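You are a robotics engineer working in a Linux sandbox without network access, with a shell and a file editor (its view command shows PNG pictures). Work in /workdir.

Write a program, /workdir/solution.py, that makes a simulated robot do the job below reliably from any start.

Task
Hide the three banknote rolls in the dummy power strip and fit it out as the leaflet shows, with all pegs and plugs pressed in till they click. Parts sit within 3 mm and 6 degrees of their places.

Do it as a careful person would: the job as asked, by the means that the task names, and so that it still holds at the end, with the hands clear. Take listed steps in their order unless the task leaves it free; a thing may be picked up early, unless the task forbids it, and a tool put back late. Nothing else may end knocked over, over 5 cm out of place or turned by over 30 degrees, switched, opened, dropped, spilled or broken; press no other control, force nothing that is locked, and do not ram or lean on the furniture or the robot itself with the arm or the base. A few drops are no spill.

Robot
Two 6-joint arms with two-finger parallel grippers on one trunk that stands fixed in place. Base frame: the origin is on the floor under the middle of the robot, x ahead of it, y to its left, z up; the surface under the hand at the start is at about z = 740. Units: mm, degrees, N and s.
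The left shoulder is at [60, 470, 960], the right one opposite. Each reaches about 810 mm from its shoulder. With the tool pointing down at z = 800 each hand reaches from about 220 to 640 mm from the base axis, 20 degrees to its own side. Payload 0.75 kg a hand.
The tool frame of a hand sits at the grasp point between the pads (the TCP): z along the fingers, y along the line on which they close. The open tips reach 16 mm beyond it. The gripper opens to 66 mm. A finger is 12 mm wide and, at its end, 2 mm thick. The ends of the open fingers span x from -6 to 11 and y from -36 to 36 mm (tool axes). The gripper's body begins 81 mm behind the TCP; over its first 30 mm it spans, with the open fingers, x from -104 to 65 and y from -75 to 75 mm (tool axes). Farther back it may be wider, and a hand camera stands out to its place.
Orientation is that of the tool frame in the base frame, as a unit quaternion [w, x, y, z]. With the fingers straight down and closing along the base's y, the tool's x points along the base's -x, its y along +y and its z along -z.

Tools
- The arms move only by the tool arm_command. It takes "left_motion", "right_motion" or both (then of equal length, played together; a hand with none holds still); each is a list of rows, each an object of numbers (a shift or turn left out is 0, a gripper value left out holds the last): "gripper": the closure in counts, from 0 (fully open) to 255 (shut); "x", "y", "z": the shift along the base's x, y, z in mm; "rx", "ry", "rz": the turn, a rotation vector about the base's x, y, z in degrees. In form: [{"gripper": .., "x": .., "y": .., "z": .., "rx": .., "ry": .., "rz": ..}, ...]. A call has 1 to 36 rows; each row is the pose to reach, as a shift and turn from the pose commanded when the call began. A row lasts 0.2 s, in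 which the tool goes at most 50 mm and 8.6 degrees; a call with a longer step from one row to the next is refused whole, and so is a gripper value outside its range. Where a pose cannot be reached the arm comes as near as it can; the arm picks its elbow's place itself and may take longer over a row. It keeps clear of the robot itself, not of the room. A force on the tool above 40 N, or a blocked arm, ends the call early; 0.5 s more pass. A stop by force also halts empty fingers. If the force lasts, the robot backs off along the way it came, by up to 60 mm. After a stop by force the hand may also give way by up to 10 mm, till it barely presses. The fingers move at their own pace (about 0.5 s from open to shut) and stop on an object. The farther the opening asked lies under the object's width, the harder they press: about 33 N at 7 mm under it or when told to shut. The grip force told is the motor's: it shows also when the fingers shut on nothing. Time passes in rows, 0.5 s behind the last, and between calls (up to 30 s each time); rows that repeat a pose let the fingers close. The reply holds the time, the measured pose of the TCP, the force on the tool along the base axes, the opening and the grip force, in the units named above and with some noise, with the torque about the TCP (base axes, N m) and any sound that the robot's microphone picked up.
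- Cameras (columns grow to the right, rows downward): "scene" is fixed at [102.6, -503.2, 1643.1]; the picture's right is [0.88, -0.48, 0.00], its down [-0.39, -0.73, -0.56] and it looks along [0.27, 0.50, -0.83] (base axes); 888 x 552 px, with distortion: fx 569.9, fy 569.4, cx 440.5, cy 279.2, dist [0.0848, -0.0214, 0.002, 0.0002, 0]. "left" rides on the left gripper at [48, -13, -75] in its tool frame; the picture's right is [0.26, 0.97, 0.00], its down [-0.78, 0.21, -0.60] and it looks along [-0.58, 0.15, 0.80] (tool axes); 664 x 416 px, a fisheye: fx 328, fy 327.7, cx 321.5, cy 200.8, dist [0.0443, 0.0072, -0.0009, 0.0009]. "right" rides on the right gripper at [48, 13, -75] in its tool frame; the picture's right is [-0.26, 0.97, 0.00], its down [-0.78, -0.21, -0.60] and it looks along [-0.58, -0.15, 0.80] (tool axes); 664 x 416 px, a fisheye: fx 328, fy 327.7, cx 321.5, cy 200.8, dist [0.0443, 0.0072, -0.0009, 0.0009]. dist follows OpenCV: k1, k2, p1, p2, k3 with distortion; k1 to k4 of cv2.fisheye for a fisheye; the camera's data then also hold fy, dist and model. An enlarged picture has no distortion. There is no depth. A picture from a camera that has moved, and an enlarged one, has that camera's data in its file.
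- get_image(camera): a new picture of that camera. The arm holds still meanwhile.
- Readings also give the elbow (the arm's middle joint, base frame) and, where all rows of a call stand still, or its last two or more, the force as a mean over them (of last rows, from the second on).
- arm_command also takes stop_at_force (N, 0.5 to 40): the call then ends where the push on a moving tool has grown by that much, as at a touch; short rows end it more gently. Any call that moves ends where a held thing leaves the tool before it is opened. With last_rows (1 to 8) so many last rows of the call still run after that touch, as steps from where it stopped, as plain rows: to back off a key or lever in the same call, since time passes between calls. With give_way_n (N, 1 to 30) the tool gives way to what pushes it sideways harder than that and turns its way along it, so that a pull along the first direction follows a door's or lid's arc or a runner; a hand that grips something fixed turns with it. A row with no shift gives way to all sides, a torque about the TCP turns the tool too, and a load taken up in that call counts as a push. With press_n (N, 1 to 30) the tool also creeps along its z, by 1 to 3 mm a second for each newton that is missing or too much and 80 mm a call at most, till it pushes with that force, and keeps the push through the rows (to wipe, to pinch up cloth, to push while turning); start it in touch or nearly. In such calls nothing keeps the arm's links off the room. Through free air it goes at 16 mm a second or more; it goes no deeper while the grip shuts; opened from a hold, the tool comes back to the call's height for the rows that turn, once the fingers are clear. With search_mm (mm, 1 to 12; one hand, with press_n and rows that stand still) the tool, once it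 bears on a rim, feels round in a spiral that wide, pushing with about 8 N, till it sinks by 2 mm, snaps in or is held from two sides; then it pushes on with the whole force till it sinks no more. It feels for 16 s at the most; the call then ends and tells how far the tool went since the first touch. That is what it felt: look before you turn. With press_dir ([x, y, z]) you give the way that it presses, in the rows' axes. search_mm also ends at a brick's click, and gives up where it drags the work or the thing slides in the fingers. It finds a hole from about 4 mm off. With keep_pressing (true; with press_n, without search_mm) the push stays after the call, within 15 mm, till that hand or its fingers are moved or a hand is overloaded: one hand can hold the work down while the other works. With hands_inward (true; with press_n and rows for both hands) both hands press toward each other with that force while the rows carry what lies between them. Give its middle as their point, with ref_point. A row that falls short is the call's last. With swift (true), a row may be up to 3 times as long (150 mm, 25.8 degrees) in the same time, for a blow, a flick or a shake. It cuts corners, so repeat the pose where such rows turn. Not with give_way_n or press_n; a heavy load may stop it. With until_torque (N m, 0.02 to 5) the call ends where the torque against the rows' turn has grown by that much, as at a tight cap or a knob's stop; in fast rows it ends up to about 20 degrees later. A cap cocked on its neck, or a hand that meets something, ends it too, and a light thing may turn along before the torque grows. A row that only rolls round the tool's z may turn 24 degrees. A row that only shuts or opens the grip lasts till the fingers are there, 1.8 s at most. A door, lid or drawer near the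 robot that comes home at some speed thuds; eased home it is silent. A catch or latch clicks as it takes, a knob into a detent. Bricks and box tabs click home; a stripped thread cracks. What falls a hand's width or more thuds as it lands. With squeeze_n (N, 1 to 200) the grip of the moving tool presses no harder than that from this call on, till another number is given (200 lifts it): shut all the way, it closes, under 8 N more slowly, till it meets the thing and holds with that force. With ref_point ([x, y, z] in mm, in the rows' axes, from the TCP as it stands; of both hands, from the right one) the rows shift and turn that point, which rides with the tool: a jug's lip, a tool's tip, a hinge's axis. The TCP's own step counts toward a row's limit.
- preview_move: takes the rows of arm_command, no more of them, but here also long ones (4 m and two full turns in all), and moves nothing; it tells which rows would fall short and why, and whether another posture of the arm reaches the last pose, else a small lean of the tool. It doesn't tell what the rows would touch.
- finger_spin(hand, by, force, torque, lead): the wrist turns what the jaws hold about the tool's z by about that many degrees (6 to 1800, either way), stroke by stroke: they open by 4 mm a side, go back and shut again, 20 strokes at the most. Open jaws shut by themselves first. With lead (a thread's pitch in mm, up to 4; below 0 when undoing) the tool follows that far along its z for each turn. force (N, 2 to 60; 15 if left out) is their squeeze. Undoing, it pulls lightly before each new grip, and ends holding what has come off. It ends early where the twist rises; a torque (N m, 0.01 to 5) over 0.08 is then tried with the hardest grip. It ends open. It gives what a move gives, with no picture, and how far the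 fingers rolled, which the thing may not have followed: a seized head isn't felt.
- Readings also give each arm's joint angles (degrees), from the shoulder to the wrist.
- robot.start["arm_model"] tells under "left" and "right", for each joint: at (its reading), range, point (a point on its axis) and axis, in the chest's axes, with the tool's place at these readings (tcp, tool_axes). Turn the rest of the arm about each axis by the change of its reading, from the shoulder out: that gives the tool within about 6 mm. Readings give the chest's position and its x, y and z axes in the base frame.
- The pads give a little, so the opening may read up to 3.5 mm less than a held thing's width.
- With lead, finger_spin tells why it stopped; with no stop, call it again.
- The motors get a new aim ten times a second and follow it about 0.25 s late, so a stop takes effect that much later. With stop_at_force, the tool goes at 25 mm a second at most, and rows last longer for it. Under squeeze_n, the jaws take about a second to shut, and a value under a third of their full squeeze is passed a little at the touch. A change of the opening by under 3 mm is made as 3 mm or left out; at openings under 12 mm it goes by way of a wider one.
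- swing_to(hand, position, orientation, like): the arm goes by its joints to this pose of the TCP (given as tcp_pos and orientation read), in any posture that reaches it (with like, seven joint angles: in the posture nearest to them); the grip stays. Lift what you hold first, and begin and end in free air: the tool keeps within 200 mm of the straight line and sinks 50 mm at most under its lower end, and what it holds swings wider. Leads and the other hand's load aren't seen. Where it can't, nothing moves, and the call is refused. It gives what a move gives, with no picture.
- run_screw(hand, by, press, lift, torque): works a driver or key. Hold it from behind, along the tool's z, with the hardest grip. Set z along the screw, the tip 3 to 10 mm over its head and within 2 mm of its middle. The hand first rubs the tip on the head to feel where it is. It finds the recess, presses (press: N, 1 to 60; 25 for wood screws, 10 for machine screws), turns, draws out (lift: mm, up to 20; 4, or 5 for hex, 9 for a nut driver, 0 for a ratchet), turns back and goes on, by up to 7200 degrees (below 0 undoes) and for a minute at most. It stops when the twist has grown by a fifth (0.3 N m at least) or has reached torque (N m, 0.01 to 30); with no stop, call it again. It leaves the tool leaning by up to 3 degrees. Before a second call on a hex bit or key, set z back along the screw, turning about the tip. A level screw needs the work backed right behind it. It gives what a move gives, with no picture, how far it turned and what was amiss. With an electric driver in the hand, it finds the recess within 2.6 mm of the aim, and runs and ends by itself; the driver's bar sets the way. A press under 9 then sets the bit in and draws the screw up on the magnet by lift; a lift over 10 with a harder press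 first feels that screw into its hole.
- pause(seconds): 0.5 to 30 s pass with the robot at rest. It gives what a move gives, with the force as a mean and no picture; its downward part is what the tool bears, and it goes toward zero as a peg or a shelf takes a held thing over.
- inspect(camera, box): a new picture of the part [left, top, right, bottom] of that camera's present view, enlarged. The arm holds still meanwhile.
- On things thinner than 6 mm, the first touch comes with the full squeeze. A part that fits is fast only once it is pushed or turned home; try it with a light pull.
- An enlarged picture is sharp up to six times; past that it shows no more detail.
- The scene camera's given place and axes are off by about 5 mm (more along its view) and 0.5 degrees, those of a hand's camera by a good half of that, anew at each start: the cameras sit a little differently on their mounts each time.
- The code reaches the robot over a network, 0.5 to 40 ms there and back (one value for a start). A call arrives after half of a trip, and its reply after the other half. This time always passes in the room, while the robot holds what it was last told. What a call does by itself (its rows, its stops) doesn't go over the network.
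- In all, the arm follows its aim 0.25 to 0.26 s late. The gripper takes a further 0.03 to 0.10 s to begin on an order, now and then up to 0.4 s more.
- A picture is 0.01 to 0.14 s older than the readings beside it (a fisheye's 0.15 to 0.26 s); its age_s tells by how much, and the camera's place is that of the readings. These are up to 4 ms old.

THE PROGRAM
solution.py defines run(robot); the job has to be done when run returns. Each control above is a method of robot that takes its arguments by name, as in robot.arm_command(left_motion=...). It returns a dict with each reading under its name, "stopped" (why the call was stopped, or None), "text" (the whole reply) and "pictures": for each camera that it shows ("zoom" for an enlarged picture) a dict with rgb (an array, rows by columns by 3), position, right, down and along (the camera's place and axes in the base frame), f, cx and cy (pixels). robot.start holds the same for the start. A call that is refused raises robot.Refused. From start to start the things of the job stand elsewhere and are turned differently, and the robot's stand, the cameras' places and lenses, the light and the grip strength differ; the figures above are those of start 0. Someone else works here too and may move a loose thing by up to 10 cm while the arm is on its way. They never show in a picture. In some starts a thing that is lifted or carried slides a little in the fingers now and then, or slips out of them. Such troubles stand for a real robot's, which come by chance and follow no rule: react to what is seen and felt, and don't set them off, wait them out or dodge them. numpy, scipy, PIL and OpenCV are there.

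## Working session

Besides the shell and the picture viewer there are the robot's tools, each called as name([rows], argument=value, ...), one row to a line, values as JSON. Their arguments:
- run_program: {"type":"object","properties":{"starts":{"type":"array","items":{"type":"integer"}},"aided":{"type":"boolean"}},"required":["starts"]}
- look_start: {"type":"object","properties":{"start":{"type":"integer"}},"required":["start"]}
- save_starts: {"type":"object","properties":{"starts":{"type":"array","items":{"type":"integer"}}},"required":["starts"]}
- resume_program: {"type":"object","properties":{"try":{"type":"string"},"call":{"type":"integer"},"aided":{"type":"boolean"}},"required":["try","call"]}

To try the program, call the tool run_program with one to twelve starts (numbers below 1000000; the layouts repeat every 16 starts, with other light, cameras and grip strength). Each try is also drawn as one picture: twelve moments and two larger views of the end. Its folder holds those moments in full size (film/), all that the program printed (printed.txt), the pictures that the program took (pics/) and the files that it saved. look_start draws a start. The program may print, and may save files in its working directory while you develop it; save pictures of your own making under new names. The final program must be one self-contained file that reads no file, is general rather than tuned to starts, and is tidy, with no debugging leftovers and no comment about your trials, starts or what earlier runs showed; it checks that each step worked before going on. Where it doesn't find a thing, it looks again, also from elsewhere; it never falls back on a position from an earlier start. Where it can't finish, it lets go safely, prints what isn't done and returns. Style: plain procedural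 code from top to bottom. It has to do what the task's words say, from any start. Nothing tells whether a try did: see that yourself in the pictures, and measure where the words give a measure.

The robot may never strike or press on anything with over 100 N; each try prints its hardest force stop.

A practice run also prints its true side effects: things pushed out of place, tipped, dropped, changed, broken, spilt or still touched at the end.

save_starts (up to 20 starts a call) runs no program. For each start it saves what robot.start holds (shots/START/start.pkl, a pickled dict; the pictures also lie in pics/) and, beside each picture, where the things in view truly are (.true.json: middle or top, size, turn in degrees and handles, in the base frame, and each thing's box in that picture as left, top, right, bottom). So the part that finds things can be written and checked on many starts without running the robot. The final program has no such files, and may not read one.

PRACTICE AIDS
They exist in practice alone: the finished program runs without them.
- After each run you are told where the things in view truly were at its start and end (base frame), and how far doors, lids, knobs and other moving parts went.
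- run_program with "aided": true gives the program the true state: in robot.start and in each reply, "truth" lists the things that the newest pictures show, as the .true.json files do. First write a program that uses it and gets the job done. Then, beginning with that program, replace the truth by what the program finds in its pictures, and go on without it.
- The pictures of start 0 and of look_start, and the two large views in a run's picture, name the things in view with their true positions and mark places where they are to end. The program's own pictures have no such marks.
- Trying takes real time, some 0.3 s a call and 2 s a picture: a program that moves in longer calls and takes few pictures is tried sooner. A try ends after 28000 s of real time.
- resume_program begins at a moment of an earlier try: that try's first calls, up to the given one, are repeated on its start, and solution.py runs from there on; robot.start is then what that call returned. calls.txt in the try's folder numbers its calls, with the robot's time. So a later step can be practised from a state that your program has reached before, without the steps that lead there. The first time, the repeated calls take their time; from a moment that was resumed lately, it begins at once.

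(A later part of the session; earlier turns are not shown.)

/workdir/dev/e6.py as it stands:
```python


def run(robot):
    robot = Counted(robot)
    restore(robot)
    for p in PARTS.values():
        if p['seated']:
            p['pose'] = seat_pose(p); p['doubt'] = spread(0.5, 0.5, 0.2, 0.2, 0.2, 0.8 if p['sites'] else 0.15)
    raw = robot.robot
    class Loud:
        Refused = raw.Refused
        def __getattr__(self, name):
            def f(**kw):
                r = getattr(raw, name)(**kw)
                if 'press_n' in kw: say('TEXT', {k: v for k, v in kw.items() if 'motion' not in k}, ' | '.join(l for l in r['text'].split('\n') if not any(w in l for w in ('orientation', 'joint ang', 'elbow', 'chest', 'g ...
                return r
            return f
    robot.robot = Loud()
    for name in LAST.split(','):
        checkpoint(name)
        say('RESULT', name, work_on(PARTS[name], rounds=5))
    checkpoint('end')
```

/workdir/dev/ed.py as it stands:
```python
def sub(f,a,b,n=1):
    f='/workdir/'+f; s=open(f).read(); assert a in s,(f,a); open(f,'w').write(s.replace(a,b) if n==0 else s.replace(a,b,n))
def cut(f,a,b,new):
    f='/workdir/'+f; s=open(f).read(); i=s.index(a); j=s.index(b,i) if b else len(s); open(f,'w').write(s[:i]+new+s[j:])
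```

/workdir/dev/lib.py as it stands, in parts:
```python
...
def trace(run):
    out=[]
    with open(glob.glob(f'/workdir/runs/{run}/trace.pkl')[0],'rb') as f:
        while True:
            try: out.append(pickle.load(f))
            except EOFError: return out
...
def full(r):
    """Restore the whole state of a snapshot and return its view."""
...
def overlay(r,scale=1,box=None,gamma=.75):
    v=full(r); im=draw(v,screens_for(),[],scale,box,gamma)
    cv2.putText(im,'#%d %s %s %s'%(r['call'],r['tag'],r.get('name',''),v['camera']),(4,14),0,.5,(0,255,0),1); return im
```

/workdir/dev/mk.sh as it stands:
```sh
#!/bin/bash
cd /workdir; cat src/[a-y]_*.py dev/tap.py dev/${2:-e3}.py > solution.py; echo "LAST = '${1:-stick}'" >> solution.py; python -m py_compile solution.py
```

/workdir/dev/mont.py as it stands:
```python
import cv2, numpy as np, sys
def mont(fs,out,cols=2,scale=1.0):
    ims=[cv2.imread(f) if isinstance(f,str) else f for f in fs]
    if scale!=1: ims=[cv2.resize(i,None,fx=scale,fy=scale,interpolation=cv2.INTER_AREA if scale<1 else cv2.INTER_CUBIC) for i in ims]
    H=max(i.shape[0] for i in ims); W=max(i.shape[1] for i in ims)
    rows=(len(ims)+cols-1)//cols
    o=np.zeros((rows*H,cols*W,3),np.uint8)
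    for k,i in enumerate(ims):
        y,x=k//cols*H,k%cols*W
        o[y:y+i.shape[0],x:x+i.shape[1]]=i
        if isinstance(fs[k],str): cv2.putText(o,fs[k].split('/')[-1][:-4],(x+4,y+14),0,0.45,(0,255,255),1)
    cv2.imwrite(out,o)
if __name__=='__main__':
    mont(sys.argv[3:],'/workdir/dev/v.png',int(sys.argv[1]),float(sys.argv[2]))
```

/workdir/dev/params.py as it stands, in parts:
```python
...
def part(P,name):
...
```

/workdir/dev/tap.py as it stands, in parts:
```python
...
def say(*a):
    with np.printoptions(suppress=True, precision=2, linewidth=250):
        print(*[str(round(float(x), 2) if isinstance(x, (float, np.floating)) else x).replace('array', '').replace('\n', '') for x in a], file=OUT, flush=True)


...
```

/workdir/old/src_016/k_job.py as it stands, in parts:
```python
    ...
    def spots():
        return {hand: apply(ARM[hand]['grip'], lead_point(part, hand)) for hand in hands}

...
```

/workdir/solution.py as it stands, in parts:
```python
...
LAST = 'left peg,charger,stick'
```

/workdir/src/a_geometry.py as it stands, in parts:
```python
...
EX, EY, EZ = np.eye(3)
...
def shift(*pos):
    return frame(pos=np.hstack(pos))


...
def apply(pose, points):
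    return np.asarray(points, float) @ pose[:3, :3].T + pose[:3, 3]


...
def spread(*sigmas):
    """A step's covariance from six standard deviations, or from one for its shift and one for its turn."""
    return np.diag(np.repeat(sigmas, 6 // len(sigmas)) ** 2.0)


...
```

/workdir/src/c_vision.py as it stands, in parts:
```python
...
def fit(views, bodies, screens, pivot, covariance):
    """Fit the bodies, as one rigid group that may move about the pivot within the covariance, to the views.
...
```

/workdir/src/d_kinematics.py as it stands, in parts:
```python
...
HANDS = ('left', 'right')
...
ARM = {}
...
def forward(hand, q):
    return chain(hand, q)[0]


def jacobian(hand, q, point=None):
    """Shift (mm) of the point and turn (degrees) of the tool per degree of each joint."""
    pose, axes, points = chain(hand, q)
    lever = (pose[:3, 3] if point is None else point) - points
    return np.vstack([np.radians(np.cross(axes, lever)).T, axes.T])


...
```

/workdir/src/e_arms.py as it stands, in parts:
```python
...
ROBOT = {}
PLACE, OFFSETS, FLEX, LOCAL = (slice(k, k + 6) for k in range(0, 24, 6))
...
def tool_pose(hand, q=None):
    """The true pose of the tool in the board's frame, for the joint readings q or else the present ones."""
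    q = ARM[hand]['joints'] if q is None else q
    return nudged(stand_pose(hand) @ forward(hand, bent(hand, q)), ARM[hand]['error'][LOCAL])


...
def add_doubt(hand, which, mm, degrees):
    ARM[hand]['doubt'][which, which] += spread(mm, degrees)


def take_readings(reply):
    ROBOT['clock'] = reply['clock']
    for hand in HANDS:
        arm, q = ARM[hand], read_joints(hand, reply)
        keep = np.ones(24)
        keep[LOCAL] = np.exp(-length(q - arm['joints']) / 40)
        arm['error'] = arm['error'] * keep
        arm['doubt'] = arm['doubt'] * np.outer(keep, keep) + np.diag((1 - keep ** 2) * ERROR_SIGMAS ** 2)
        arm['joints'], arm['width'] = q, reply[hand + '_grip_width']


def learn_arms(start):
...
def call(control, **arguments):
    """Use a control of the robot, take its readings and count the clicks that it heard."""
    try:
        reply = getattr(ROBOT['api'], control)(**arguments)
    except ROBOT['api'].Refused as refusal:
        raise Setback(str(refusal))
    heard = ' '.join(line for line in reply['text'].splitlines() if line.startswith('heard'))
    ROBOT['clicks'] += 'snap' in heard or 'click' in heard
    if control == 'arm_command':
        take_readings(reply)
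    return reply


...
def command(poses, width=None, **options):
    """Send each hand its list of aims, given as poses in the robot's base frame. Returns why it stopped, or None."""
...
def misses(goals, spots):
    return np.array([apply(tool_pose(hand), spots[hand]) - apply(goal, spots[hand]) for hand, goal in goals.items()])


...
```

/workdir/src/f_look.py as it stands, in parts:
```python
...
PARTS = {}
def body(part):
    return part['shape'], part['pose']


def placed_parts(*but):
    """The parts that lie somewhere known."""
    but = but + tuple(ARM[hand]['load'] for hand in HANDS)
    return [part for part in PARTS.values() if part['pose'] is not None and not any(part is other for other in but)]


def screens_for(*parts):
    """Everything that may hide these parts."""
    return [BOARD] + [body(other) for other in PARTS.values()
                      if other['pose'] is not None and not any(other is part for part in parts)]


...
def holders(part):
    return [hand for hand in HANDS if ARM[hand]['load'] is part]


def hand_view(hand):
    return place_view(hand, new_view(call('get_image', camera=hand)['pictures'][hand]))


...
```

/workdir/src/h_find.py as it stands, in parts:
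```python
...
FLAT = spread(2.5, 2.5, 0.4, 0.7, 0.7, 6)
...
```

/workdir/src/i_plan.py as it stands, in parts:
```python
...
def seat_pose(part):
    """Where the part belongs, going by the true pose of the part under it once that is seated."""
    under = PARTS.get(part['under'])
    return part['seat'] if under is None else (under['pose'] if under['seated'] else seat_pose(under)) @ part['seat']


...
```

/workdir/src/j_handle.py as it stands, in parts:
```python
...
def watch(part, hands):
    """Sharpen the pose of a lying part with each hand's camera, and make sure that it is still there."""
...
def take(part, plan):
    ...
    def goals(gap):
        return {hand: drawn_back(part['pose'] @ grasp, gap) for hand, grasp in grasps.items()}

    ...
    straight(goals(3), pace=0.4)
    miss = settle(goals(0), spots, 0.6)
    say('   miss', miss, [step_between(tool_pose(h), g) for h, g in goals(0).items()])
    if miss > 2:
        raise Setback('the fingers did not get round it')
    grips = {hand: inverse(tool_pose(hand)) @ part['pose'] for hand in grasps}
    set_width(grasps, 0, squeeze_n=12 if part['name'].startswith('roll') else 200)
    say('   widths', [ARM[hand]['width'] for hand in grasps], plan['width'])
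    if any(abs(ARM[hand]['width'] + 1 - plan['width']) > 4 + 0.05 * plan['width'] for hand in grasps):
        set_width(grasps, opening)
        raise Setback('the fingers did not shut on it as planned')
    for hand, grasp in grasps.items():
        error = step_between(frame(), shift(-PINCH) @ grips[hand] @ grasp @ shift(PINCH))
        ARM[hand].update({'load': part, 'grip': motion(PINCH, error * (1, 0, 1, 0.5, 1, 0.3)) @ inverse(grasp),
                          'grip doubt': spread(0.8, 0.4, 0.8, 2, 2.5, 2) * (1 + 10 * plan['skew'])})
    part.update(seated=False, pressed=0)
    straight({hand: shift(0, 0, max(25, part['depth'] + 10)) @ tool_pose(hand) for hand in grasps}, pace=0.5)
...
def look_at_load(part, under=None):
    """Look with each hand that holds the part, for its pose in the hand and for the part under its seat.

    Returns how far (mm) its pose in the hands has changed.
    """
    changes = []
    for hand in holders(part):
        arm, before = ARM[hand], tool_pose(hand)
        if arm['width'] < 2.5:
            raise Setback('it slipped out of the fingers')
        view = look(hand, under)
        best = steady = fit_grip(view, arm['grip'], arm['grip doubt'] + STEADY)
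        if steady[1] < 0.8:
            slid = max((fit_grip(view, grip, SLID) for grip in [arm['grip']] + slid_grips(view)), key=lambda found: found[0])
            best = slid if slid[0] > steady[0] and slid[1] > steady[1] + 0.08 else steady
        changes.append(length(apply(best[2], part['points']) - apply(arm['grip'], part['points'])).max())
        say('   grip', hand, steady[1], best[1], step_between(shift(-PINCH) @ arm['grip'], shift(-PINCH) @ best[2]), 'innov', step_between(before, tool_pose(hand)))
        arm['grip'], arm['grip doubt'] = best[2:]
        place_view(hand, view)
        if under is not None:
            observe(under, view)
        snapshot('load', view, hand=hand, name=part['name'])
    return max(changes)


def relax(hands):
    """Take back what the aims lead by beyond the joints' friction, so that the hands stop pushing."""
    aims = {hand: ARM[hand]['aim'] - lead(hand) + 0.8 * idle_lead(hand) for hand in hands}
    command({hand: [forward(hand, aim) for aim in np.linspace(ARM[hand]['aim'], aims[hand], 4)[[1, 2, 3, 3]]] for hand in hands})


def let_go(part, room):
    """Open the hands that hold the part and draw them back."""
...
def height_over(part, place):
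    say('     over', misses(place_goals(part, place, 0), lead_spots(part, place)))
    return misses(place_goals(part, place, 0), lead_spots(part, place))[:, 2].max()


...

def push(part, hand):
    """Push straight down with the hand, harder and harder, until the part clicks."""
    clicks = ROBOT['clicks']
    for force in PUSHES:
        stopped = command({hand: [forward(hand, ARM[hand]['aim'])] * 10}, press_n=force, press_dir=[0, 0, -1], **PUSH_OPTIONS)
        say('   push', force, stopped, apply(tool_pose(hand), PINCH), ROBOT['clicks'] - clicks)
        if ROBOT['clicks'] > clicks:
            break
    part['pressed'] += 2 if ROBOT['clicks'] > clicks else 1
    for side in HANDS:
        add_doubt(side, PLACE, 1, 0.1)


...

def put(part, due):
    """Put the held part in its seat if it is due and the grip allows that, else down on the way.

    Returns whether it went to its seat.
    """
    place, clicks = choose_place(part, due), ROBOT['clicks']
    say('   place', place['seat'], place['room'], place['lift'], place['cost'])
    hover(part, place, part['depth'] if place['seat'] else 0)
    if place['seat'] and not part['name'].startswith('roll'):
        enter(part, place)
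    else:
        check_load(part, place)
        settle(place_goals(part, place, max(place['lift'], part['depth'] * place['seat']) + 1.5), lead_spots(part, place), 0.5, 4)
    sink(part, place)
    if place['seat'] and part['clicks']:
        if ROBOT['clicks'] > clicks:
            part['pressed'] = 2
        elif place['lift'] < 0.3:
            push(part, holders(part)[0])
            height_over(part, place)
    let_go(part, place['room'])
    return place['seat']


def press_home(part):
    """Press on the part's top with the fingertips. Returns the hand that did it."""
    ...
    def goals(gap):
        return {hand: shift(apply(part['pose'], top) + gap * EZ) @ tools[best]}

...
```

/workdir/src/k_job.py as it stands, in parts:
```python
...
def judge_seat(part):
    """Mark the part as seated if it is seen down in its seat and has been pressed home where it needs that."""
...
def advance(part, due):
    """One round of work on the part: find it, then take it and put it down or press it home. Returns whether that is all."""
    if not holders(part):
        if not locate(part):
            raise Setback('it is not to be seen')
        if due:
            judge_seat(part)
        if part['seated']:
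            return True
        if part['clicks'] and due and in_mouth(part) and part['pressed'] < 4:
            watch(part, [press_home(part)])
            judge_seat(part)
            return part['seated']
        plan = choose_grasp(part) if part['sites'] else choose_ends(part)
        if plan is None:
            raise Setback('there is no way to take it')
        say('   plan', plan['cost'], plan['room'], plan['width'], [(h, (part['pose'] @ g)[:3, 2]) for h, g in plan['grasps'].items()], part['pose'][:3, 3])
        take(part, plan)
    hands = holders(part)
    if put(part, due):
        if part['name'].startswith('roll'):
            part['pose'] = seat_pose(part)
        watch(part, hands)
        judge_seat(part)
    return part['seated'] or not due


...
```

```bash
cd /workdir/dev; export OMP_NUM_THREADS=1 OPENBLAS_NUM_THREADS=1; cat > t.py <<'E'
from lib import *
R=[r for r in trace('017_start1') if r['view'] is not None]
print([(r['call'],r['tag'][0],r['name'][0]) for r in R])
ims=[overlay(r,1,[110,0,554,300]) for r in R if r['call']>700 and r['name']=='charger']
ims=[overlay(R[1],1,[110,0,554,300]),overlay(R[3],1,[110,0,554,300])]+[ims[i] for i in (0,1,2,3,4,7,8)]
mont(ims,'v.png',3,1)
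E
python t.py;  sed -n '/charger 3/,$p' ../runs/017_start1/log.txt | cut -c1-200 | head -20
```

```text
[(572, 'w', 'l'), (577, 'w', 'l'), (593, 'w', 'l'), (595, 'w', 'l'), (609, 'w', 'l'), (612, 'w', 'l'), (624, 'w', 'l'), (626, 'w', 'l'), (638, 'w', 'l'), (641, 'w', 'l'), (650, 'w', 'c'), (654, 'w', 'c'), (659, 'l', 'c'), (661, 'l', 'c'), (665, 'l', 'c'), (667, 'l', 'c'), (679, 'w', 'c'), (684, 'w', 'c'), (691, 'l', 'c'), (694, 'l', 'c'), (697, 'l', 'c'), (700, 'l', 'c'), (721, 'w', 'c'), (726, 'w', 'c'), (731, 'w', 'c'), (739, 'l', 'c'), (741, 'l', 'c'), (746, 'l', 'c'), (750, 'l', 'c'), (770, 'w', 'c'), (941, 'w', 's'), (943, 'w', 's'), (954, 'l', 's'), (957, 'l', 's'), (962, 'l', 's'), (966, 'l', 's'), (980, 'w', 's'), (984, 'w', 's'), (993, 'l', 's')]
charger 3 1259.3
   SETBACK it is not to be seen
charger 4 1431.4
   SETBACK it is not to be seen
RESULT charger False
=== #890 stick clock 1647.0 cpu 114.26
stick 0 1647.0
   SETBACK it is not to be seen
stick 1 1702.7
   off seat [-169.23 -418.58  -87.57    2.34   -1.     -1.71] 0
   plan 3.79 8 9 [('right', ([-0.01, -0.68, -0.74]))] [-169.1 -364.7   13.2]
   there stick 0.54 0.79
   there stick 0.52 0.79
   miss 0.29 [([-0.18,  0.19,  0.04,  0.41,  0.1 ,  0.07])]
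   widths [8.1] 9
   grip right 0.75 0.75 [-0.15 -0.07 -0.23 -0.98  0.79  1.02] innov [-0.08 -0.96  0.06  0.02  0.01  0.05]
   place False 8 0.0 3.31
   grip right 0.62 0.62 [ 0.03  0.07  0.1  -0.15  0.13  0.01] innov [ 1.73  0.67 -0.34  0.16  0.14  0.2 ]
   grip right 0.63 0.63 [-0.01  0.02  0.07 -0.01  0.11  0.09] innov [ 0.28  0.19 -0.5   0.08  0.02  0.03]
   grip right 0.52 0.52 [ 0.05 -0.05  0.01  0.08  0.17  0.11] innov [ 0.07  0.16  0.04  0.02 -0.05  0.03]Traceback (most recent call last):
  File "/workdir/dev/t.py", line 5, in <module>
    ims=[overlay(R[1],1,[110,0,554,300]),overlay(R[3],1,[110,0,554,300])]+[ims[i] for i in (0,1,2,3,4,7,8)]
                                                                           ~~~^^^
IndexError: list index out of range
```

View /workdir/dev/v.png

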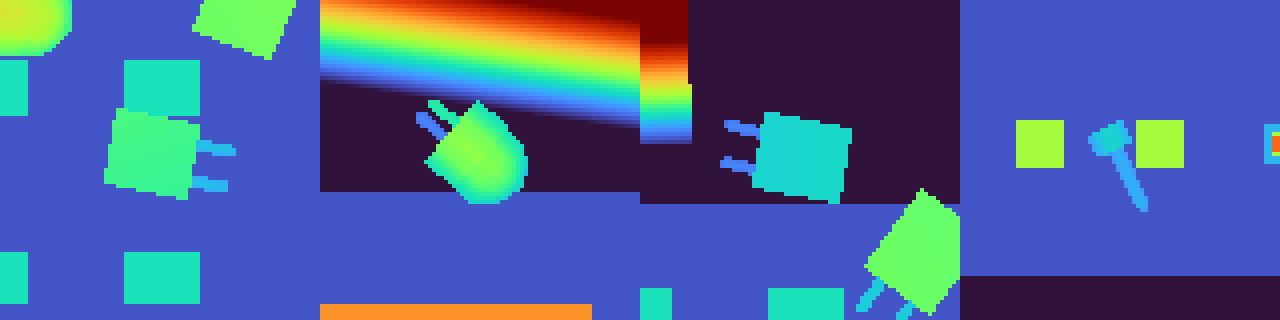

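```bash
cd /workdir/dev; export OMP_NUM_THREADS=1 OPENBLAS_NUM_THREADS=1; cat > shc.py <<'E'
from lib import *
# shc.py run "[calls]" [box] [scale] : overlays of the snapshots nearest to these calls
R=[r for r in trace(sys.argv[1]) if r['view'] is not None]
box=eval(sys.argv[3]) if len(sys.argv)>3 else [110,0,554,300]; sc=float(sys.argv[4]) if len(sys.argv)>4 else 1
ims=[overlay(min(R,key=lambda r:abs(r['call']-c)),sc,box) for c in eval(sys.argv[2])]
mont(ims,'v.png',max(1,1340//ims[0].shape[1]),1)
E
python shc.py 017_start1 "[577,595,612,700,721,726,731,750,770]"
```

```text
(no output)
```

View /workdir/dev/v.png

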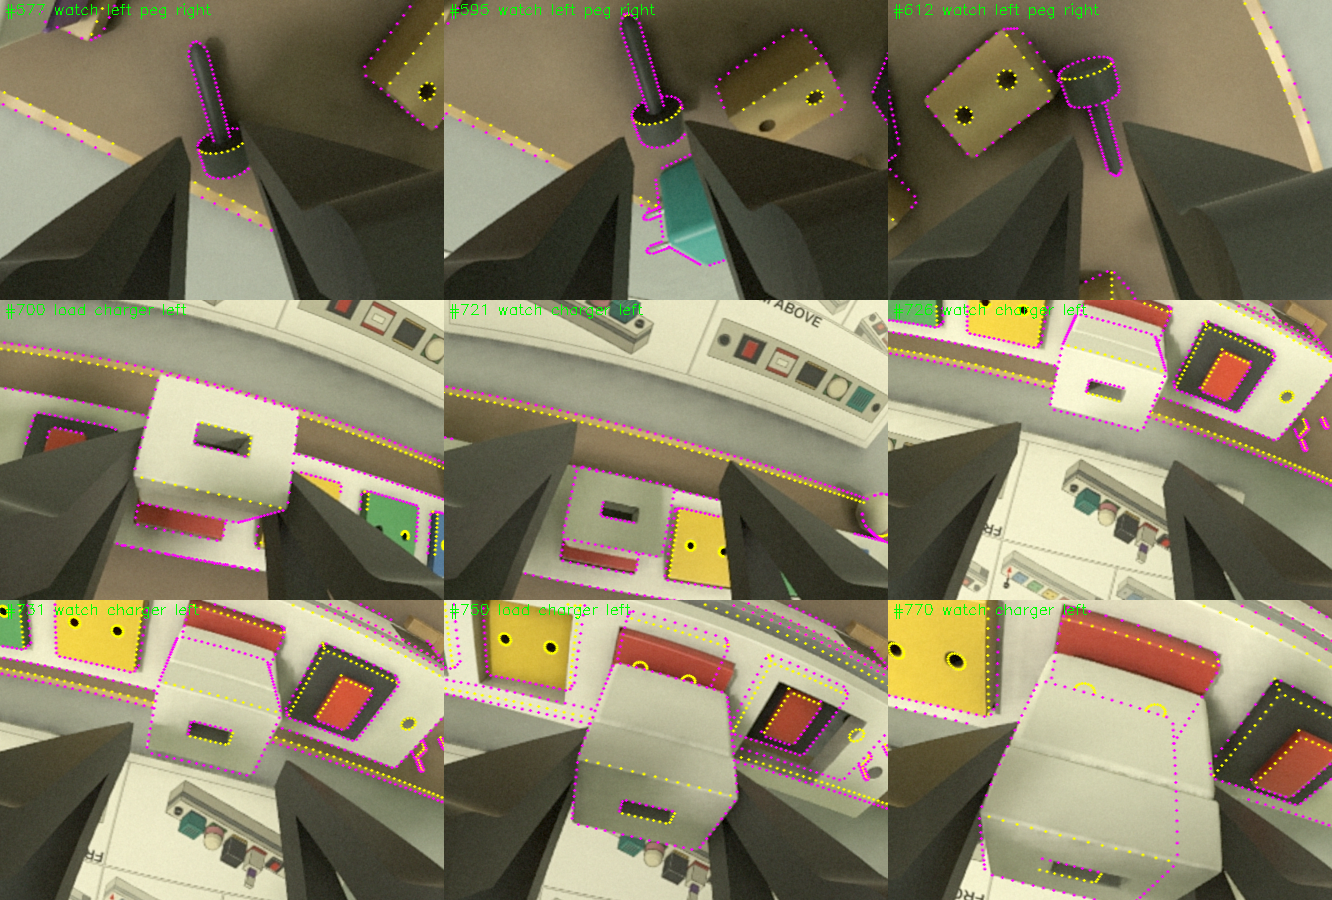

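```bash
cd /workdir/dev; export OMP_NUM_THREADS=1 OPENBLAS_NUM_THREADS=1; cat > tr.py <<'E'
from lib import *
# tr.py run first last words : truth beside my estimate
for r in trace(sys.argv[1]):
    if r['view'] is None or not int(sys.argv[2])<=r['call']<=int(sys.argv[3]) or not r['truth']: continue
    full(r); p=PARTS.get(r.get('name')); e=''
    if p and p['pose'] is not None:
        z=p['points'][:,2]; e='est %s tilt %.1f'%(apply(p['pose'],(0,0,(z.min()+z.max())/2)).round(1),np.degrees(np.arccos(min(1,p['pose'][2,2]))))
    print(r['call'],r['tag'],e,' | '.join('%s %s t%s y%s'%(t['name'][:12],t['centre'],t.get('tilt'),t.get('yaw')) for t in r['truth'] if any(w in t['name'] for w in sys.argv[4].split(','))))
E
python tr.py 017_start1 690 775 'charger,red sock,board'; python tr.py 017_start1 570 645 'peg'; grep -A14 "charger 1" ../runs/017_start1/log.txt | grep over;  sed -n '/charger 1/,/charger 2/p' ../runs/017_start1/log.txt | grep "over\|settle"
```

```text
691 load est [-133.1  -49.9   40. ] tilt 90.0 red socket i [529.0, 104.0, 795.0] t0 y-90.0 | phone charge [395.0, 0.0, 788.0] t90 y-89.0 | brown parts  [453.0, 50.0, 761.0] t0 y-90.0
694 load est [ -2.4  50.6 121.1] tilt 1.0 red socket i [529.0, 104.0, 795.0] t0 y-90.0 | phone charge [527.0, 100.0, 869.0] t2 y90.0 | brown parts  [453.0, 50.0, 761.0] t0 y-90.0
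697 load est [ -0.   53.2 100.7] tilt 0.7 red socket i [529.0, 104.0, 795.0] t0 y-90.0 | phone charge [529.0, 103.0, 849.0] t2 y89.0 | brown parts  [453.0, 50.0, 761.0] t0 y-90.0
700 load est [-0.3 54.2 92.2] tilt 0.1 red socket i [529.0, 104.0, 795.0] t0 y-90.0 | phone charge [529.0, 104.0, 840.0] t2 y90.0 | brown parts  [453.0, 50.0, 761.0] t0 y-90.0
721 watch est [ 5.7 52.4 74.2] tilt 10.1 red socket i [529.0, 102.0, 795.0] t0 y-90.0 | phone charge [529.0, 102.0, 823.0] t1 y90.0 | brown parts  [453.0, 50.0, 761.0] t0 y-90.0
726 watch est [ 5.  52.7 74.3] tilt 8.8 red socket i [529.0, 102.0, 795.0] t0 y-90.0 | phone charge [529.0, 102.0, 823.0] t1 y90.0 | brown parts  [453.0, 50.0, 761.0] t0 y-90.0
731 watch est [ 5.1 53.  74.3] tilt 8.7 red socket i [529.0, 102.0, 795.0] t0 y-90.0 | phone charge [529.0, 102.0, 823.0] t1 y90.0 | brown parts  [453.0, 50.0, 761.0] t0 y-90.0
739 load est [-0.2 53.2 98.9] tilt 0.8 red socket i [527.0, 103.0, 819.0] t1 y-90.0 | phone charge [528.0, 103.0, 847.0] t1 y90.0 | brown parts  [453.0, 50.0, 761.0] t0 y-90.0
741 load est [ -0.   51.7 123.3] tilt 0.5 red socket i [528.0, 101.0, 843.0] t5 y-90.0 | phone charge [528.0, 101.0, 872.0] t1 y90.0 | brown parts  [453.0, 50.0, 761.0] t0 y-90.0
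746 load est [  0.6  53.7 101.9] tilt 0.1 red socket i [528.0, 105.0, 821.0] t6 y-90.0 | phone charge [528.0, 104.0, 849.0] t1 y90.0 | brown parts  [453.0, 50.0, 761.0] t0 y-90.0
750 load est [ 0.3 54.2 92.6] tilt 0.5 red socket i [528.0, 106.0, 812.0] t6 y-90.0 | phone charge [528.0, 105.0, 840.0] t2 y90.0 | brown parts  [453.0, 50.0, 761.0] t0 y-90.0
770 watch est [11.8 50.2 71.7] tilt 4.4 red socket i [529.0, 102.0, 795.0] t0 y-90.0 | phone charge [529.0, 102.0, 823.0] t0 y90.0 | brown parts  [453.0, 50.0, 761.0] t0 y-90.0
572 watch est [-116.8 -380.4    8.8] tilt 90.4 locking peg [346.0, -232.0, 757.0] t90 y116.0 | locking peg [412.0, -331.0, 757.0] t90 y-136.0
577 watch est [-116.7 -380.3    8.8] tilt 90.4 locking peg [346.0, -232.0, 757.0] t90 y116.0 | locking peg [412.0, -331.0, 757.0] t90 y-136.0
593 watch est [-101.  -356.     6.8] tilt 78.5 locking peg [346.0, -232.0, 757.0] t90 y116.0 | locking peg [428.0, -307.0, 755.0] t79 y-83.0
595 watch est [-101.  -356.     6.8] tilt 78.6 locking peg [346.0, -232.0, 757.0] t90 y116.0 | locking peg [428.0, -307.0, 755.0] t79 y-83.0
609 watch est [ -97.1 -347.7    6.7] tilt 78.0 locking peg [346.0, -232.0, 757.0] t90 y116.0 | locking peg [431.0, -298.0, 755.0] t79 y-111.0
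612 watch est [ -97.1 -347.7    6.7] tilt 77.9 locking peg [346.0, -232.0, 757.0] t90 y116.0 | locking peg [431.0, -298.0, 755.0] t79 y-111.0
624 watch est [ -97.6 -348.1    6.9] tilt 78.3 locking peg [346.0, -232.0, 757.0] t90 y115.0 | locking peg [431.0, -299.0, 755.0] t79 y-112.0
626 watch est [ -97.7 -348.1    6.9] tilt 78.4 locking peg [346.0, -232.0, 757.0] t90 y115.0 | locking peg [431.0, -299.0, 755.0] t79 y-112.0
638 watch est [ -96.7 -346.4    6.9] tilt 78.6 locking peg [346.0, -232.0, 757.0] t90 y116.0 | locking peg [432.0, -297.0, 755.0] t79 y-112.0
641 watch est [ -96.6 -346.3    6.8] tilt 78.7 locking peg [346.0, -232.0, 757.0] t90 y116.0 | locking peg [432.0, -297.0, 755.0] t79 y-112.0
     over [[-0.09 -0.27 18.15]]
     over [[-0.42  0.44 17.34]]
   settle 0 0.86 [ 0. -0.]
     over [[-0.09 -0.27 18.15]]
     over [[-0.42  0.44 17.34]]
     over [[ 0.33  0.14 16.37]]
     over [[ 0.29  0.1  14.08]]
     over [[ 0.29  0.1  14.08]]
     over [[ 1.44 -0.41 13.03]]
     over [[ 2.08 -1.23  8.18]]
     over [[ 2.78 -1.64  5.88]]
     over [[ 2.69 -1.63  5.54]]
     over [[11.36 -3.34  4.76]]
```

```bash
cd /workdir/dev; python - <<'E'
from ed import *
sub('src/e_arms.py',"        arm['joints']" if False else "    if control == 'arm_command':\n        take_readings(reply)\n","    if control == 'arm_command':\n        take_readings(reply)\n")
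sub('src/d_kinematics.py',"        arm['joints'], arm['width'] = q, reply[hand + '_grip_width']\n","        arm['joints'], arm['width'] = q, reply[hand + '_grip_width']\n        arm['wrench'] = np.r_[reply.get(hand + '_mean force', reply[hand + '_ft_force']), 1000 * np.array(reply[hand + '_moment'])]\n")
cut('src/j_handle.py','def push(','def put(','''GIVE = 1 / np.array([40, 230, 170, 42, 26, 10]) / 1000
TORQUE_DOUBTS = np.array([0.3, 5, 2, 0.3, 0.25, 0.1])


def tip_slopes(hand, tip):
    """The motion (mm) of a point of the tool per radian of each joint."""
    q = ARM[hand]['joints']
    return np.degrees(jacobian(hand, q, apply(forward(hand, q), tip))[:3])


def felt(hand, tip):
    """The force with which the tip pushes, reckoned mainly from the joints that have little friction."""
    torques = ARM[hand]['wrench'] @ (jacobian(hand, ARM[hand]['joints']) * np.repeat([np.degrees(1), 1], 3)[:, None])
    return -np.linalg.lstsq(tip_slopes(hand, tip).T / TORQUE_DOUBTS[:, None], torques / TORQUE_DOUBTS, rcond=None)[0]


def push(hand, tip):
    """Push straight down with the tip, harder and harder, until something clicks. Returns whether it did."""
    clicks = ROBOT['clicks']
    for force in (6, 10, 14, 18, 22, 26, 29, 32, 35, 38, 42):
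        slopes = tip_slopes(hand, tip)
        more = np.clip(-force * EZ - felt(hand, tip), (-5, -5, -8), (5, 5, 0)) * (0.7, 0.7, 1)
        step, aim = (slopes * GIVE) @ slopes.T @ more, forward(hand, ARM[hand]['aim'])
        stopped = command({hand: [shift(step * share) @ aim for share in (0.5, 1, 1, 1, 1)]})
        say('   push', force, stopped and stopped[:60], 'step', step, 'read', ARM[hand]['wrench'] * [1, 1, 1, .001, .001, .001], 'felt', felt(hand, tip), apply(tool_pose(hand), tip), ROBOT['clicks'] - clicks)
        if PUSH_LOOK and force in (14, 26, 35):
            view = hand_view(hand); piv = apply(tool_pose(hand), tip)
            say('      seen', -fit([view], screens_for()[:1] + [body(p) for p in placed_parts() if p['seated']], [], piv, spread(6, 2))[0])
        if stopped or ROBOT['clicks'] > clicks:
            break
    for side in HANDS:
        add_doubt(side, PLACE, 1, 0.1)
    return ROBOT['clicks'] > clicks


PUSH_LOOK = False


''')
sub('src/j_handle.py','''    if place['seat'] and part['clicks']:
        if ROBOT['clicks'] > clicks:
            part['pressed'] = 2
        elif place['lift'] < 0.3:
            push(part, holders(part)[0])
            height_over(part, place)
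    let_go(part, place['room'])
''','''    height = height_over(part, place)
    let_go(part, place['room'])
    if place['seat']:
        part['pressed'] = 2 * (ROBOT['clicks'] > clicks)
        stand_in_seat(part, height * part['clicks'])
''')
sub('src/j_handle.py','def put(','''def stand_in_seat(part, height):
    """Take the part to stand in its seat at about this height."""
    part['pose'] = part['last'] = shift(0, 0, max(0, height)) @ seat_pose(part)
    part['doubt'] = spread(0.6, 0.6, 2.5, 1, 1, 1) if part['clicks'] else spread(1.5, 3 if part['sites'] else 0.7)


def put(''')
sub('src/j_handle.py','''    push(part, hand)
    say('   after', misses(goals(0), spots))
    part['pose'][2, 3] = max(seat_pose(part)[2, 3], apply(tool_pose(hand), spots[hand])[2] - top[2])
    part['doubt'] = spread(1.5, 2)
    relax([hand])
''','''    clicked = push(hand, spots[hand])
    say('   after', misses(goals(0), spots))
    part['pressed'] += 1 + clicked
    stand_in_seat(part, 0 if clicked else 3)
    relax([hand])
''')
sub('src/k_job.py','''        if part['name'].startswith('roll'):
            part['pose'] = seat_pose(part)
        watch(part, hands)
        judge_seat(part)
''','''        if part['clicks'] and not part['pressed']:
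            hands = [press_home(part)]
        watch(part, hands)
        judge_seat(part)
''')
sub('src/j_handle.py',"    if any(abs(ARM[hand]['width'] + 1 - plan['width']) > 4 + 0.05 * plan['width'] for hand in grasps):","    if plan['width'] > 7 and any(abs(ARM[hand]['width'] + 1 - plan['width']) > 4 + 0.05 * plan['width'] for hand in grasps):")
sub('src/j_handle.py',"        if arm['width'] < 2.5:\n","        say('   width', arm['width'])\n        if arm['width'] < -1:\n")
sub('dev/e6.py',"    for name in LAST.split","    globals()['PUSH_LOOK'] = True\n    PARTS['stick']['pose'] = PARTS['stick']['homes'][0]; PARTS['stick']['doubt'] = FLAT\n    for name in LAST.split")
sub('dev/e6.py',"rounds=5","rounds=3")
E
./mk.sh 'left peg,charger,stick' e6
```

```text
Traceback (most recent call last):
  File "<stdin>", line 3, in <module>
  File "/workdir/dev/ed.py", line 2, in sub
    f='/workdir/'+f; s=open(f).read(); assert a in s,(f,a); open(f,'w').write(s.replace(a,b) if n==0 else s.replace(a,b,n))
                                              ^^^^^^
AssertionError: ('/workdir/src/d_kinematics.py', "        arm['joints'], arm['width'] = q, reply[hand + '_grip_width']\n")
```

resume_program(try="015_start1", call=540, aided=true)

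```text
start 1: the program ran to its end; ended at 1712 s after 452 calls; force stops 0; side effects: none; picture: runs/018_start1/film.png
truly, at the start (base frame, mm): blue banknote roll middle [568.0, 295.0, 759.0], turned 0.0 degrees; blue banknote roll middle [508.0, 295.0, 759.0], turned 0.0 degrees; blue banknote roll middle [448.0, 295.0, 759.0], turned 0.0 degrees; socket deck middle [435.0, 50.0, 756.0], turned -90.0 degrees; switch insert middle [379.0, 258.0, 762.0], turned -140.0 degrees; red socket insert middle [430.0, 447.0, 760.0], turned 122.0 degrees; yellow socket insert middle [526.0, 404.0, 760.0], turned 122.0 degrees; green socket insert middle [324.0, 381.0, 760.0], turned -32.0 degrees; blue socket insert middle [395.0, 375.0, 760.0], turned 81.0 degrees; face frame middle [343.0, 50.0, 754.0], turned -90.0 degrees; locking peg middle [345.0, -233.0, 757.0], turned 116.0 degrees; locking peg middle [412.0, -331.0, 757.0], turned -136.0 degrees; phone charger middle [664.0, -281.0, 753.0], turned -97.0 degrees; mains adaptor middle [506.0, -205.0, 764.0], turned -35.0 degrees; night light middle [589.0, -151.0, 768.0], turned -11.0 degrees; mosquito repeller middle [491.0, -341.0, 768.0], turned -82.0 degrees
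truly, at the end (base frame, mm): socket deck middle [529.0, 48.0, 782.0], turned -90.0 degrees; switch insert middle [530.0, 156.0, 797.0], turned 90.0 degrees; red socket insert middle [529.0, 102.0, 795.0], turned -90.0 degrees; yellow socket insert middle [529.0, 48.0, 795.0], turned -90.0 degrees; green socket insert middle [529.0, -6.0, 795.0], turned 90.0 degrees; blue socket insert middle [529.0, -60.0, 795.0], turned 90.0 degrees; face frame middle [529.0, 48.0, 796.0], turned -90.0 degrees; locking peg middle [347.0, -232.0, 757.0], turned 116.0 degrees; locking peg middle [530.0, 196.0, 805.0], turned 94.0 degrees; phone charger middle [529.0, 101.0, 819.0], turned 90.0 degrees; mains adaptor middle [507.0, -206.0, 764.0], turned -35.0 degrees; night light middle [590.0, -149.0, 769.0], turned 64.0 degrees; mosquito repeller middle [492.0, -341.0, 768.0], turned -39.0 degrees; usb lamp middle [529.0, 100.0, 868.0], turned 90.0 degrees; dummy power strip middle [529.0, 49.0, 763.0], turned -90.0 degrees; brown parts board middle [454.0, 49.0, 761.0], turned -90.0 degrees
left peg: the fingers did not shut on it as planned
left peg: the fingers did not shut on it as planned
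left peg: it slipped out of the fingers
stick: it is not to be seen
stick: it is not to be seen
```

```bash
cd /workdir; grep -v "  over\|there\|innov" runs/018_start1/log.txt | cut -c1-230 | uniq | head -110
```

```text
restored 540 0.2 0.0
=== #541 left peg clock 849.5 cpu 0.48
left peg 0 849.5
   off seat [-107.92 -536.91  -44.97   66.45   60.68    3.78] 0
   plan 3.51 8 6 [('right', ([ 0., -0., -1.]))] [-107.92 -388.81    8.73]
   miss 0.4 [([-0.45, -0.13, -0.08,  0.23, -0.25, -0.14])]
   widths [0.0] 6
   SETBACK the fingers did not shut on it as planned
left peg 1 948.4
   off seat [-109.34 -536.56  -44.35   48.04   61.82    3.55] 0
   plan 3.74 8 6 [('right', ([ 0.09, -0.07, -0.99]))] [-109.34 -388.46    9.35]
   miss 0.53 [([-0.47, -0.36, -0.59,  0.57, -0.56, -0.47])]
   widths [0.0] 6
   SETBACK the fingers did not shut on it as planned
left peg 2 978.1
   off seat [-114.59 -543.09  -44.29   52.06   58.26   -3.01] 0
   plan 3.81 8 18 [('right', ([-0.03, -0.21, -0.98]))] [-114.59 -394.99    9.41]
   miss 0.58 [([-0.05, -0.47, -0.66, -0.16,  0.05,  0.35])]
   widths [14.6] 18
      #615 arm_command stopped in row 4 (right hand): the held thing left the tool; the commanded pose is now the measured one []
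   SETBACK it slipped out of the fingers
left peg 3 1005.6
   off seat [-109.88 -537.57  -44.3    51.46   58.91   -1.82] 0
   plan 3.75 8 18 [('right', ([-0.04,  0.04, -1.  ]))] [-109.88 -389.47    9.4 ]
   miss 0.63 [([ 0.5 ,  0.15,  0.26,  0.2 , -0.44, -0.08])]
   widths [15.9] 18
   place False 8 0.0 3.46
left peg 4 1070.4
   off seat [-174.53 -268.2   -45.37  -45.01  -78.31    0.85] 0
   plan 1.99 8 18 [('left', ([ 0.5 , -0.29, -0.82]))] [-174.53 -120.1     8.33]
   miss 0.54 [([-0.44,  0.2 ,  0.39,  0.2 ,  0.08, -0.02])]
   widths [16.5] 18
   place True 8 1.66 1.1
   settle 0 0.09 [ 0. -0.]
   off seat [ 0.18 -2.31 12.65 -0.42  1.18  0.81] 0
RESULT left peg False
=== #693 charger clock 1132.5 cpu 28.75
charger 0 1132.5
   off seat [ 147.03 -386.16  -53.66   -5.78  -89.55   -5.9 ] 0
   plan 3.32 8 36 [('right', ([ 0.33, -0.04, -0.94]))] [ 147.03 -332.16    5.14]
   miss 0.59 [([-0.23, -0.38,  1.45,  0.44, -0.5 ,  0.06])]
   widths [35.1] 36
   place False 8 0.0 2.99
charger 1 1195.0
   off seat [-121.15 -102.77  -46.1     0.32  -89.49    0.28] 0
   plan 1.25 8 36 [('left', ([ 0.7 ,  0.  , -0.71]))] [-121.15  -48.77   12.7 ]
   miss 0.45 [([-0.17,  0.17, -0.86,  0.47,  0.11,  0.05])]
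   widths [35.1] 36
   place True 8 0.0 0.59
   settle 0 0.14 [-0.  0.]
TEXT {'press_n': 12, 'press_dir': [0, 0, -1], 'give_way_n': 4} clock: 1263.6 | left_tcp_pos: [515.0, 102.4, 838.4] | left_ft_force: [-8.7, 5.1, 16.2] | left_mean force: [-6.0, 2.33, 14.77] | left_moment: [0.45, 0.13, 0.42] | left_
   push 12 None [ 2.36 52.81 85.92] 0
TEXT {'press_n': 20, 'press_dir': [0, 0, -1], 'give_way_n': 4} clock: 1266.1 | left_tcp_pos: [517.8, 102.3, 837.4] | left_ft_force: [-11.0, 7.5, 24.5] | left_mean force: [-10.85, 6.31, 21.34] | left_moment: [0.76, -0.04, 0.59] | l
   push 20 None [ 5.45 52.44 85.27] 0
TEXT {'press_n': 28, 'press_dir': [0, 0, -1], 'give_way_n': 4} clock: 1268.7 | left_tcp_pos: [521.7, 101.8, 836.4] | left_ft_force: [-14.1, 10.0, 34.4] | left_mean force: [-13.68, 9.48, 30.66] | left_moment: [0.87, -0.18, 0.64] | 
   push 28 None [ 9.67 51.52 84.98] 0
   off seat [ 7.17 -2.74  1.88 -3.42 -6.76 -2.15] 1
charger 2 1274.2
   off seat [ 6.09 -2.33  5.05 -4.44 -7.52 -0.01] 1
   plan 0.52 8 36 [('left', ([ 0.3 , -0.07, -0.95]))] [ 6.1  51.48 63.87]
   miss 0.26 [([-0.15, -0.1 ,  0.03, -0.44,  0.09,  0.03])]
   widths [35.4] 36
   place True 8 0.0 0.42
   settle 0 0.14 [0. 0.]
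TEXT {'press_n': 12, 'press_dir': [0, 0, -1], 'give_way_n': 4} clock: 1338.0 | left_tcp_pos: [529.0, 98.7, 847.0] | left_ft_force: [8.3, -5.9, 13.5] | left_mean force: [11.28, -8.62, 12.82] | left_moment: [0.51, 0.49, 0.06] | left
   push 12 None [ 5.64 52.45 86.01] 0
TEXT {'press_n': 20, 'press_dir': [0, 0, -1], 'give_way_n': 4} clock: 1340.5 | left_tcp_pos: [530.5, 98.1, 843.7] | left_ft_force: [2.6, -0.3, 19.6] | left_mean force: [4.98, -2.69, 17.44] | left_moment: [0.6, 0.53, 0.05] | left_g
   push 20 None [ 7.24 51.72 82.62] 0
TEXT {'press_n': 28, 'press_dir': [0, 0, -1], 'give_way_n': 4} clock: 1343.0 | left_tcp_pos: [533.8, 97.7, 843.1] | left_ft_force: [-1.2, 2.2, 29.4] | left_mean force: [-1.04, 2.04, 26.63] | left_moment: [0.76, 0.5, 0.06] | left_g
   push 28 None [10.74 51.18 81.89] 0
   off seat [10.05 -1.38 -1.1   1.63 -2.74 -0.14] 1
charger 3 1348.2
   off seat [ 0.23 -0.49  0.63  0.1  -0.05 -0.63] 1
   thumb left -10.0 315.0 0.07
   stands [ 0.38  0.48  1.26  1.32 -0.14 -0.85]
   touch [[ 0.35 -0.15  0.69]]
TEXT {'press_n': 12, 'press_dir': [0, 0, -1], 'give_way_n': 4} clock: 1394.0 | left_tcp_pos: [536.4, 91.7, 869.3] | left_ft_force: [3.0, -0.7, 16.0] | left_mean force: [3.06, -1.43, 14.05] | left_moment: [0.27, 0.24, -0.05] | left
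      #839 arm_command None ['heard: snap']
   push 12 None [  8.24  46.81 106.65] 1
   after [[ 4.9  -3.05 -0.28]]
   off seat [ 0.2   1.34  2.15  1.53 -0.66 -0.76] 3
RESULT charger True
=== #844 stick clock 1400.3 cpu 42.54
stick 0 1400.3
   SETBACK it is not to be seen
stick 1 1456.9
   SETBACK it is not to be seen
stick 2 1520.9
   off seat [-171.57 -418.82  -87.75   -0.09   -0.8     0.87] 0
   plan 3.9 8 9 [('right', ([ 0.  ,  0.64, -0.77]))] [-171.27 -364.94   13.06]
   miss 0.56 [([ 0.09, -0.53, -0.73,  0.19,  0.96, -0.01])]
   widths [8.1] 9
   place False 8 0.0 3.41
stick 3 1636.7
   off seat [-121.28 -102.81  -91.13   70.62  -68.42  -68.17] 0
   plan 1.22 8 9 [('left', ([ 0.71,  0.03, -0.7 ]))] [-120.97  -48.93    9.68]
   miss 0.48 [([ 0.3 , -0.5 , -0.28,  0.41,  0.26,  0.27])]
   widths [8.1] 9
   place True 8 0.0 0.55
   settle 0 0.13 [ 0. -0.]
TEXT {'press_n': 12, 'press_dir': [0, 0, -1], 'give_way_n': 4} clock: 1706.3 | left_tcp_pos: [534.3, 112.9, 878.3] | left_ft_force: [2.0, 2.9, 16.2] | left_mean force: [4.38, 0.36, 13.19] | left_moment: [0.13, 0.39, -0.34] | left_
      #987 arm_command None ['heard: snap']
   push 12 None [  2.15  51.57 120.38] 1
   off seat [-0.03 -1.64  0.9  -1.1  -0.64  0.57] 2
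RESULT stick True
=== #992 end clock 1712.4 cpu 60.06
```

```bash
cd /workdir/dev; grep -n "arm\['joints'\], arm\['width'\]" ../src/*.py; grep -c "press_n" ../src/j_handle.py; python - <<'E'
from ed import *
sub('src/e_arms.py',"        arm['joints'], arm['width'] = q, reply[hand + '_grip_width']\n","        arm['joints'], arm['width'] = q, reply[hand + '_grip_width']\n        arm['wrench'] = np.r_[reply.get(hand + '_mean force', reply[hand + '_ft_force']), 1000 * np.array(reply[hand + '_moment'])]\n")
cut('src/j_handle.py','def push(','def put(','''GIVE = 1 / np.array([40, 230, 170, 42, 26, 10]) / 1000
TORQUE_DOUBTS = np.array([0.3, 5, 2, 0.3, 0.25, 0.1])


def tip_slopes(hand, tip):
    """The motion (mm) of a point of the tool per radian of each joint."""
    q = ARM[hand]['joints']
    return np.degrees(jacobian(hand, q, apply(forward(hand, q), tip))[:3])


def felt(hand, tip):
    """The force with which the tip pushes, reckoned mainly from the joints that have little friction."""
    torques = ARM[hand]['wrench'] @ (jacobian(hand, ARM[hand]['joints']) * np.repeat([np.degrees(1), 1], 3)[:, None])
    return -np.linalg.lstsq(tip_slopes(hand, tip).T / TORQUE_DOUBTS[:, None], torques / TORQUE_DOUBTS, rcond=None)[0]


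def push(hand, tip):
    """Push straight down with the tip, harder and harder, until something clicks. Returns whether it did."""
    clicks = ROBOT['clicks']
    for force in (6, 10, 14, 18, 22, 26, 29, 32, 35, 38, 42):
        slopes = tip_slopes(hand, tip)
        more = np.clip(-force * EZ - felt(hand, tip), (-5, -5, -8), (5, 5, 0)) * (0.7, 0.7, 1)
        step, aim = (slopes * GIVE) @ slopes.T @ more, forward(hand, ARM[hand]['aim'])
        stopped = command({hand: [shift(step * share) @ aim for share in (0.5, 1, 1, 1, 1)]})
        say('   push', force, stopped and stopped[:60], 'step', step, 'read', ARM[hand]['wrench'] * [1, 1, 1, .001, .001, .001], 'felt', felt(hand, tip), apply(tool_pose(hand), tip), ROBOT['clicks'] - clicks)
        if PUSH_LOOK and force in (14, 26, 35):
            view = hand_view(hand); piv = apply(tool_pose(hand), tip)
            say('      seen', -fit([view], screens_for()[:1] + [body(p) for p in placed_parts() if p['seated']], [], piv, spread(6, 2))[0])
        if stopped or ROBOT['clicks'] > clicks:
            break
    for side in HANDS:
        add_doubt(side, PLACE, 1, 0.1)
    return ROBOT['clicks'] > clicks


PUSH_LOOK = False


''')
sub('src/j_handle.py','''    if place['seat'] and part['clicks']:
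        if ROBOT['clicks'] > clicks:
            part['pressed'] = 2
        elif place['lift'] < 0.3:
            push(part, holders(part)[0])
            height_over(part, place)
    let_go(part, place['room'])
''','''    height = height_over(part, place)
    let_go(part, place['room'])
    if place['seat']:
        part['pressed'] = 2 * (ROBOT['clicks'] > clicks)
        stand_in_seat(part, height * part['clicks'])
''')
sub('src/j_handle.py','def put(','''def stand_in_seat(part, height):
    """Take the part to stand in its seat at about this height."""
    part['pose'] = part['last'] = shift(0, 0, max(0, height)) @ seat_pose(part)
    part['doubt'] = spread(0.6, 0.6, 2.5, 1, 1, 1) if part['clicks'] else spread(1.5, 3 if part['sites'] else 0.7)


def put(''')
sub('src/j_handle.py','''    push(part, hand)
    say('   after', misses(goals(0), spots))
    part['pose'][2, 3] = max(seat_pose(part)[2, 3], apply(tool_pose(hand), spots[hand])[2] - top[2])
    part['doubt'] = spread(1.5, 2)
    relax([hand])
''','''    clicked = push(hand, spots[hand])
    say('   after', misses(goals(0), spots))
    part['pressed'] += 1 + clicked
    stand_in_seat(part, 0 if clicked else 3)
    relax([hand])
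''')
sub('src/k_job.py','''        if part['name'].startswith('roll'):
            part['pose'] = seat_pose(part)
        watch(part, hands)
        judge_seat(part)
''','''        if part['clicks'] and not part['pressed']:
            hands = [press_home(part)]
        watch(part, hands)
        judge_seat(part)
''')
sub('src/j_handle.py',"    if any(abs(ARM[hand]['width'] + 1 - plan['width']) > 4 + 0.05 * plan['width'] for hand in grasps):","    if plan['width'] > 7 and any(abs(ARM[hand]['width'] + 1 - plan['width']) > 4 + 0.05 * plan['width'] for hand in grasps):")
sub('src/j_handle.py',"        if arm['width'] < 2.5:\n","        say('   width', arm['width'])\n        if arm['width'] < -1:\n")
sub('dev/e6.py',"    for name in LAST.split","    globals()['PUSH_LOOK'] = True\n    PARTS['stick']['pose'] = PARTS['stick']['homes'][0]; PARTS['stick']['doubt'] = FLAT\n    for name in LAST.split")
sub('dev/e6.py',"rounds=5","rounds=3")
print('edits applied')
E
./mk.sh 'left peg,charger,adaptor' e6; grep -c press_n ../src/j_handle.py
```

```text
../src/e_arms.py:66:        arm['joints'], arm['width'] = q, reply[hand + '_grip_width']
1
edits applied
0
```

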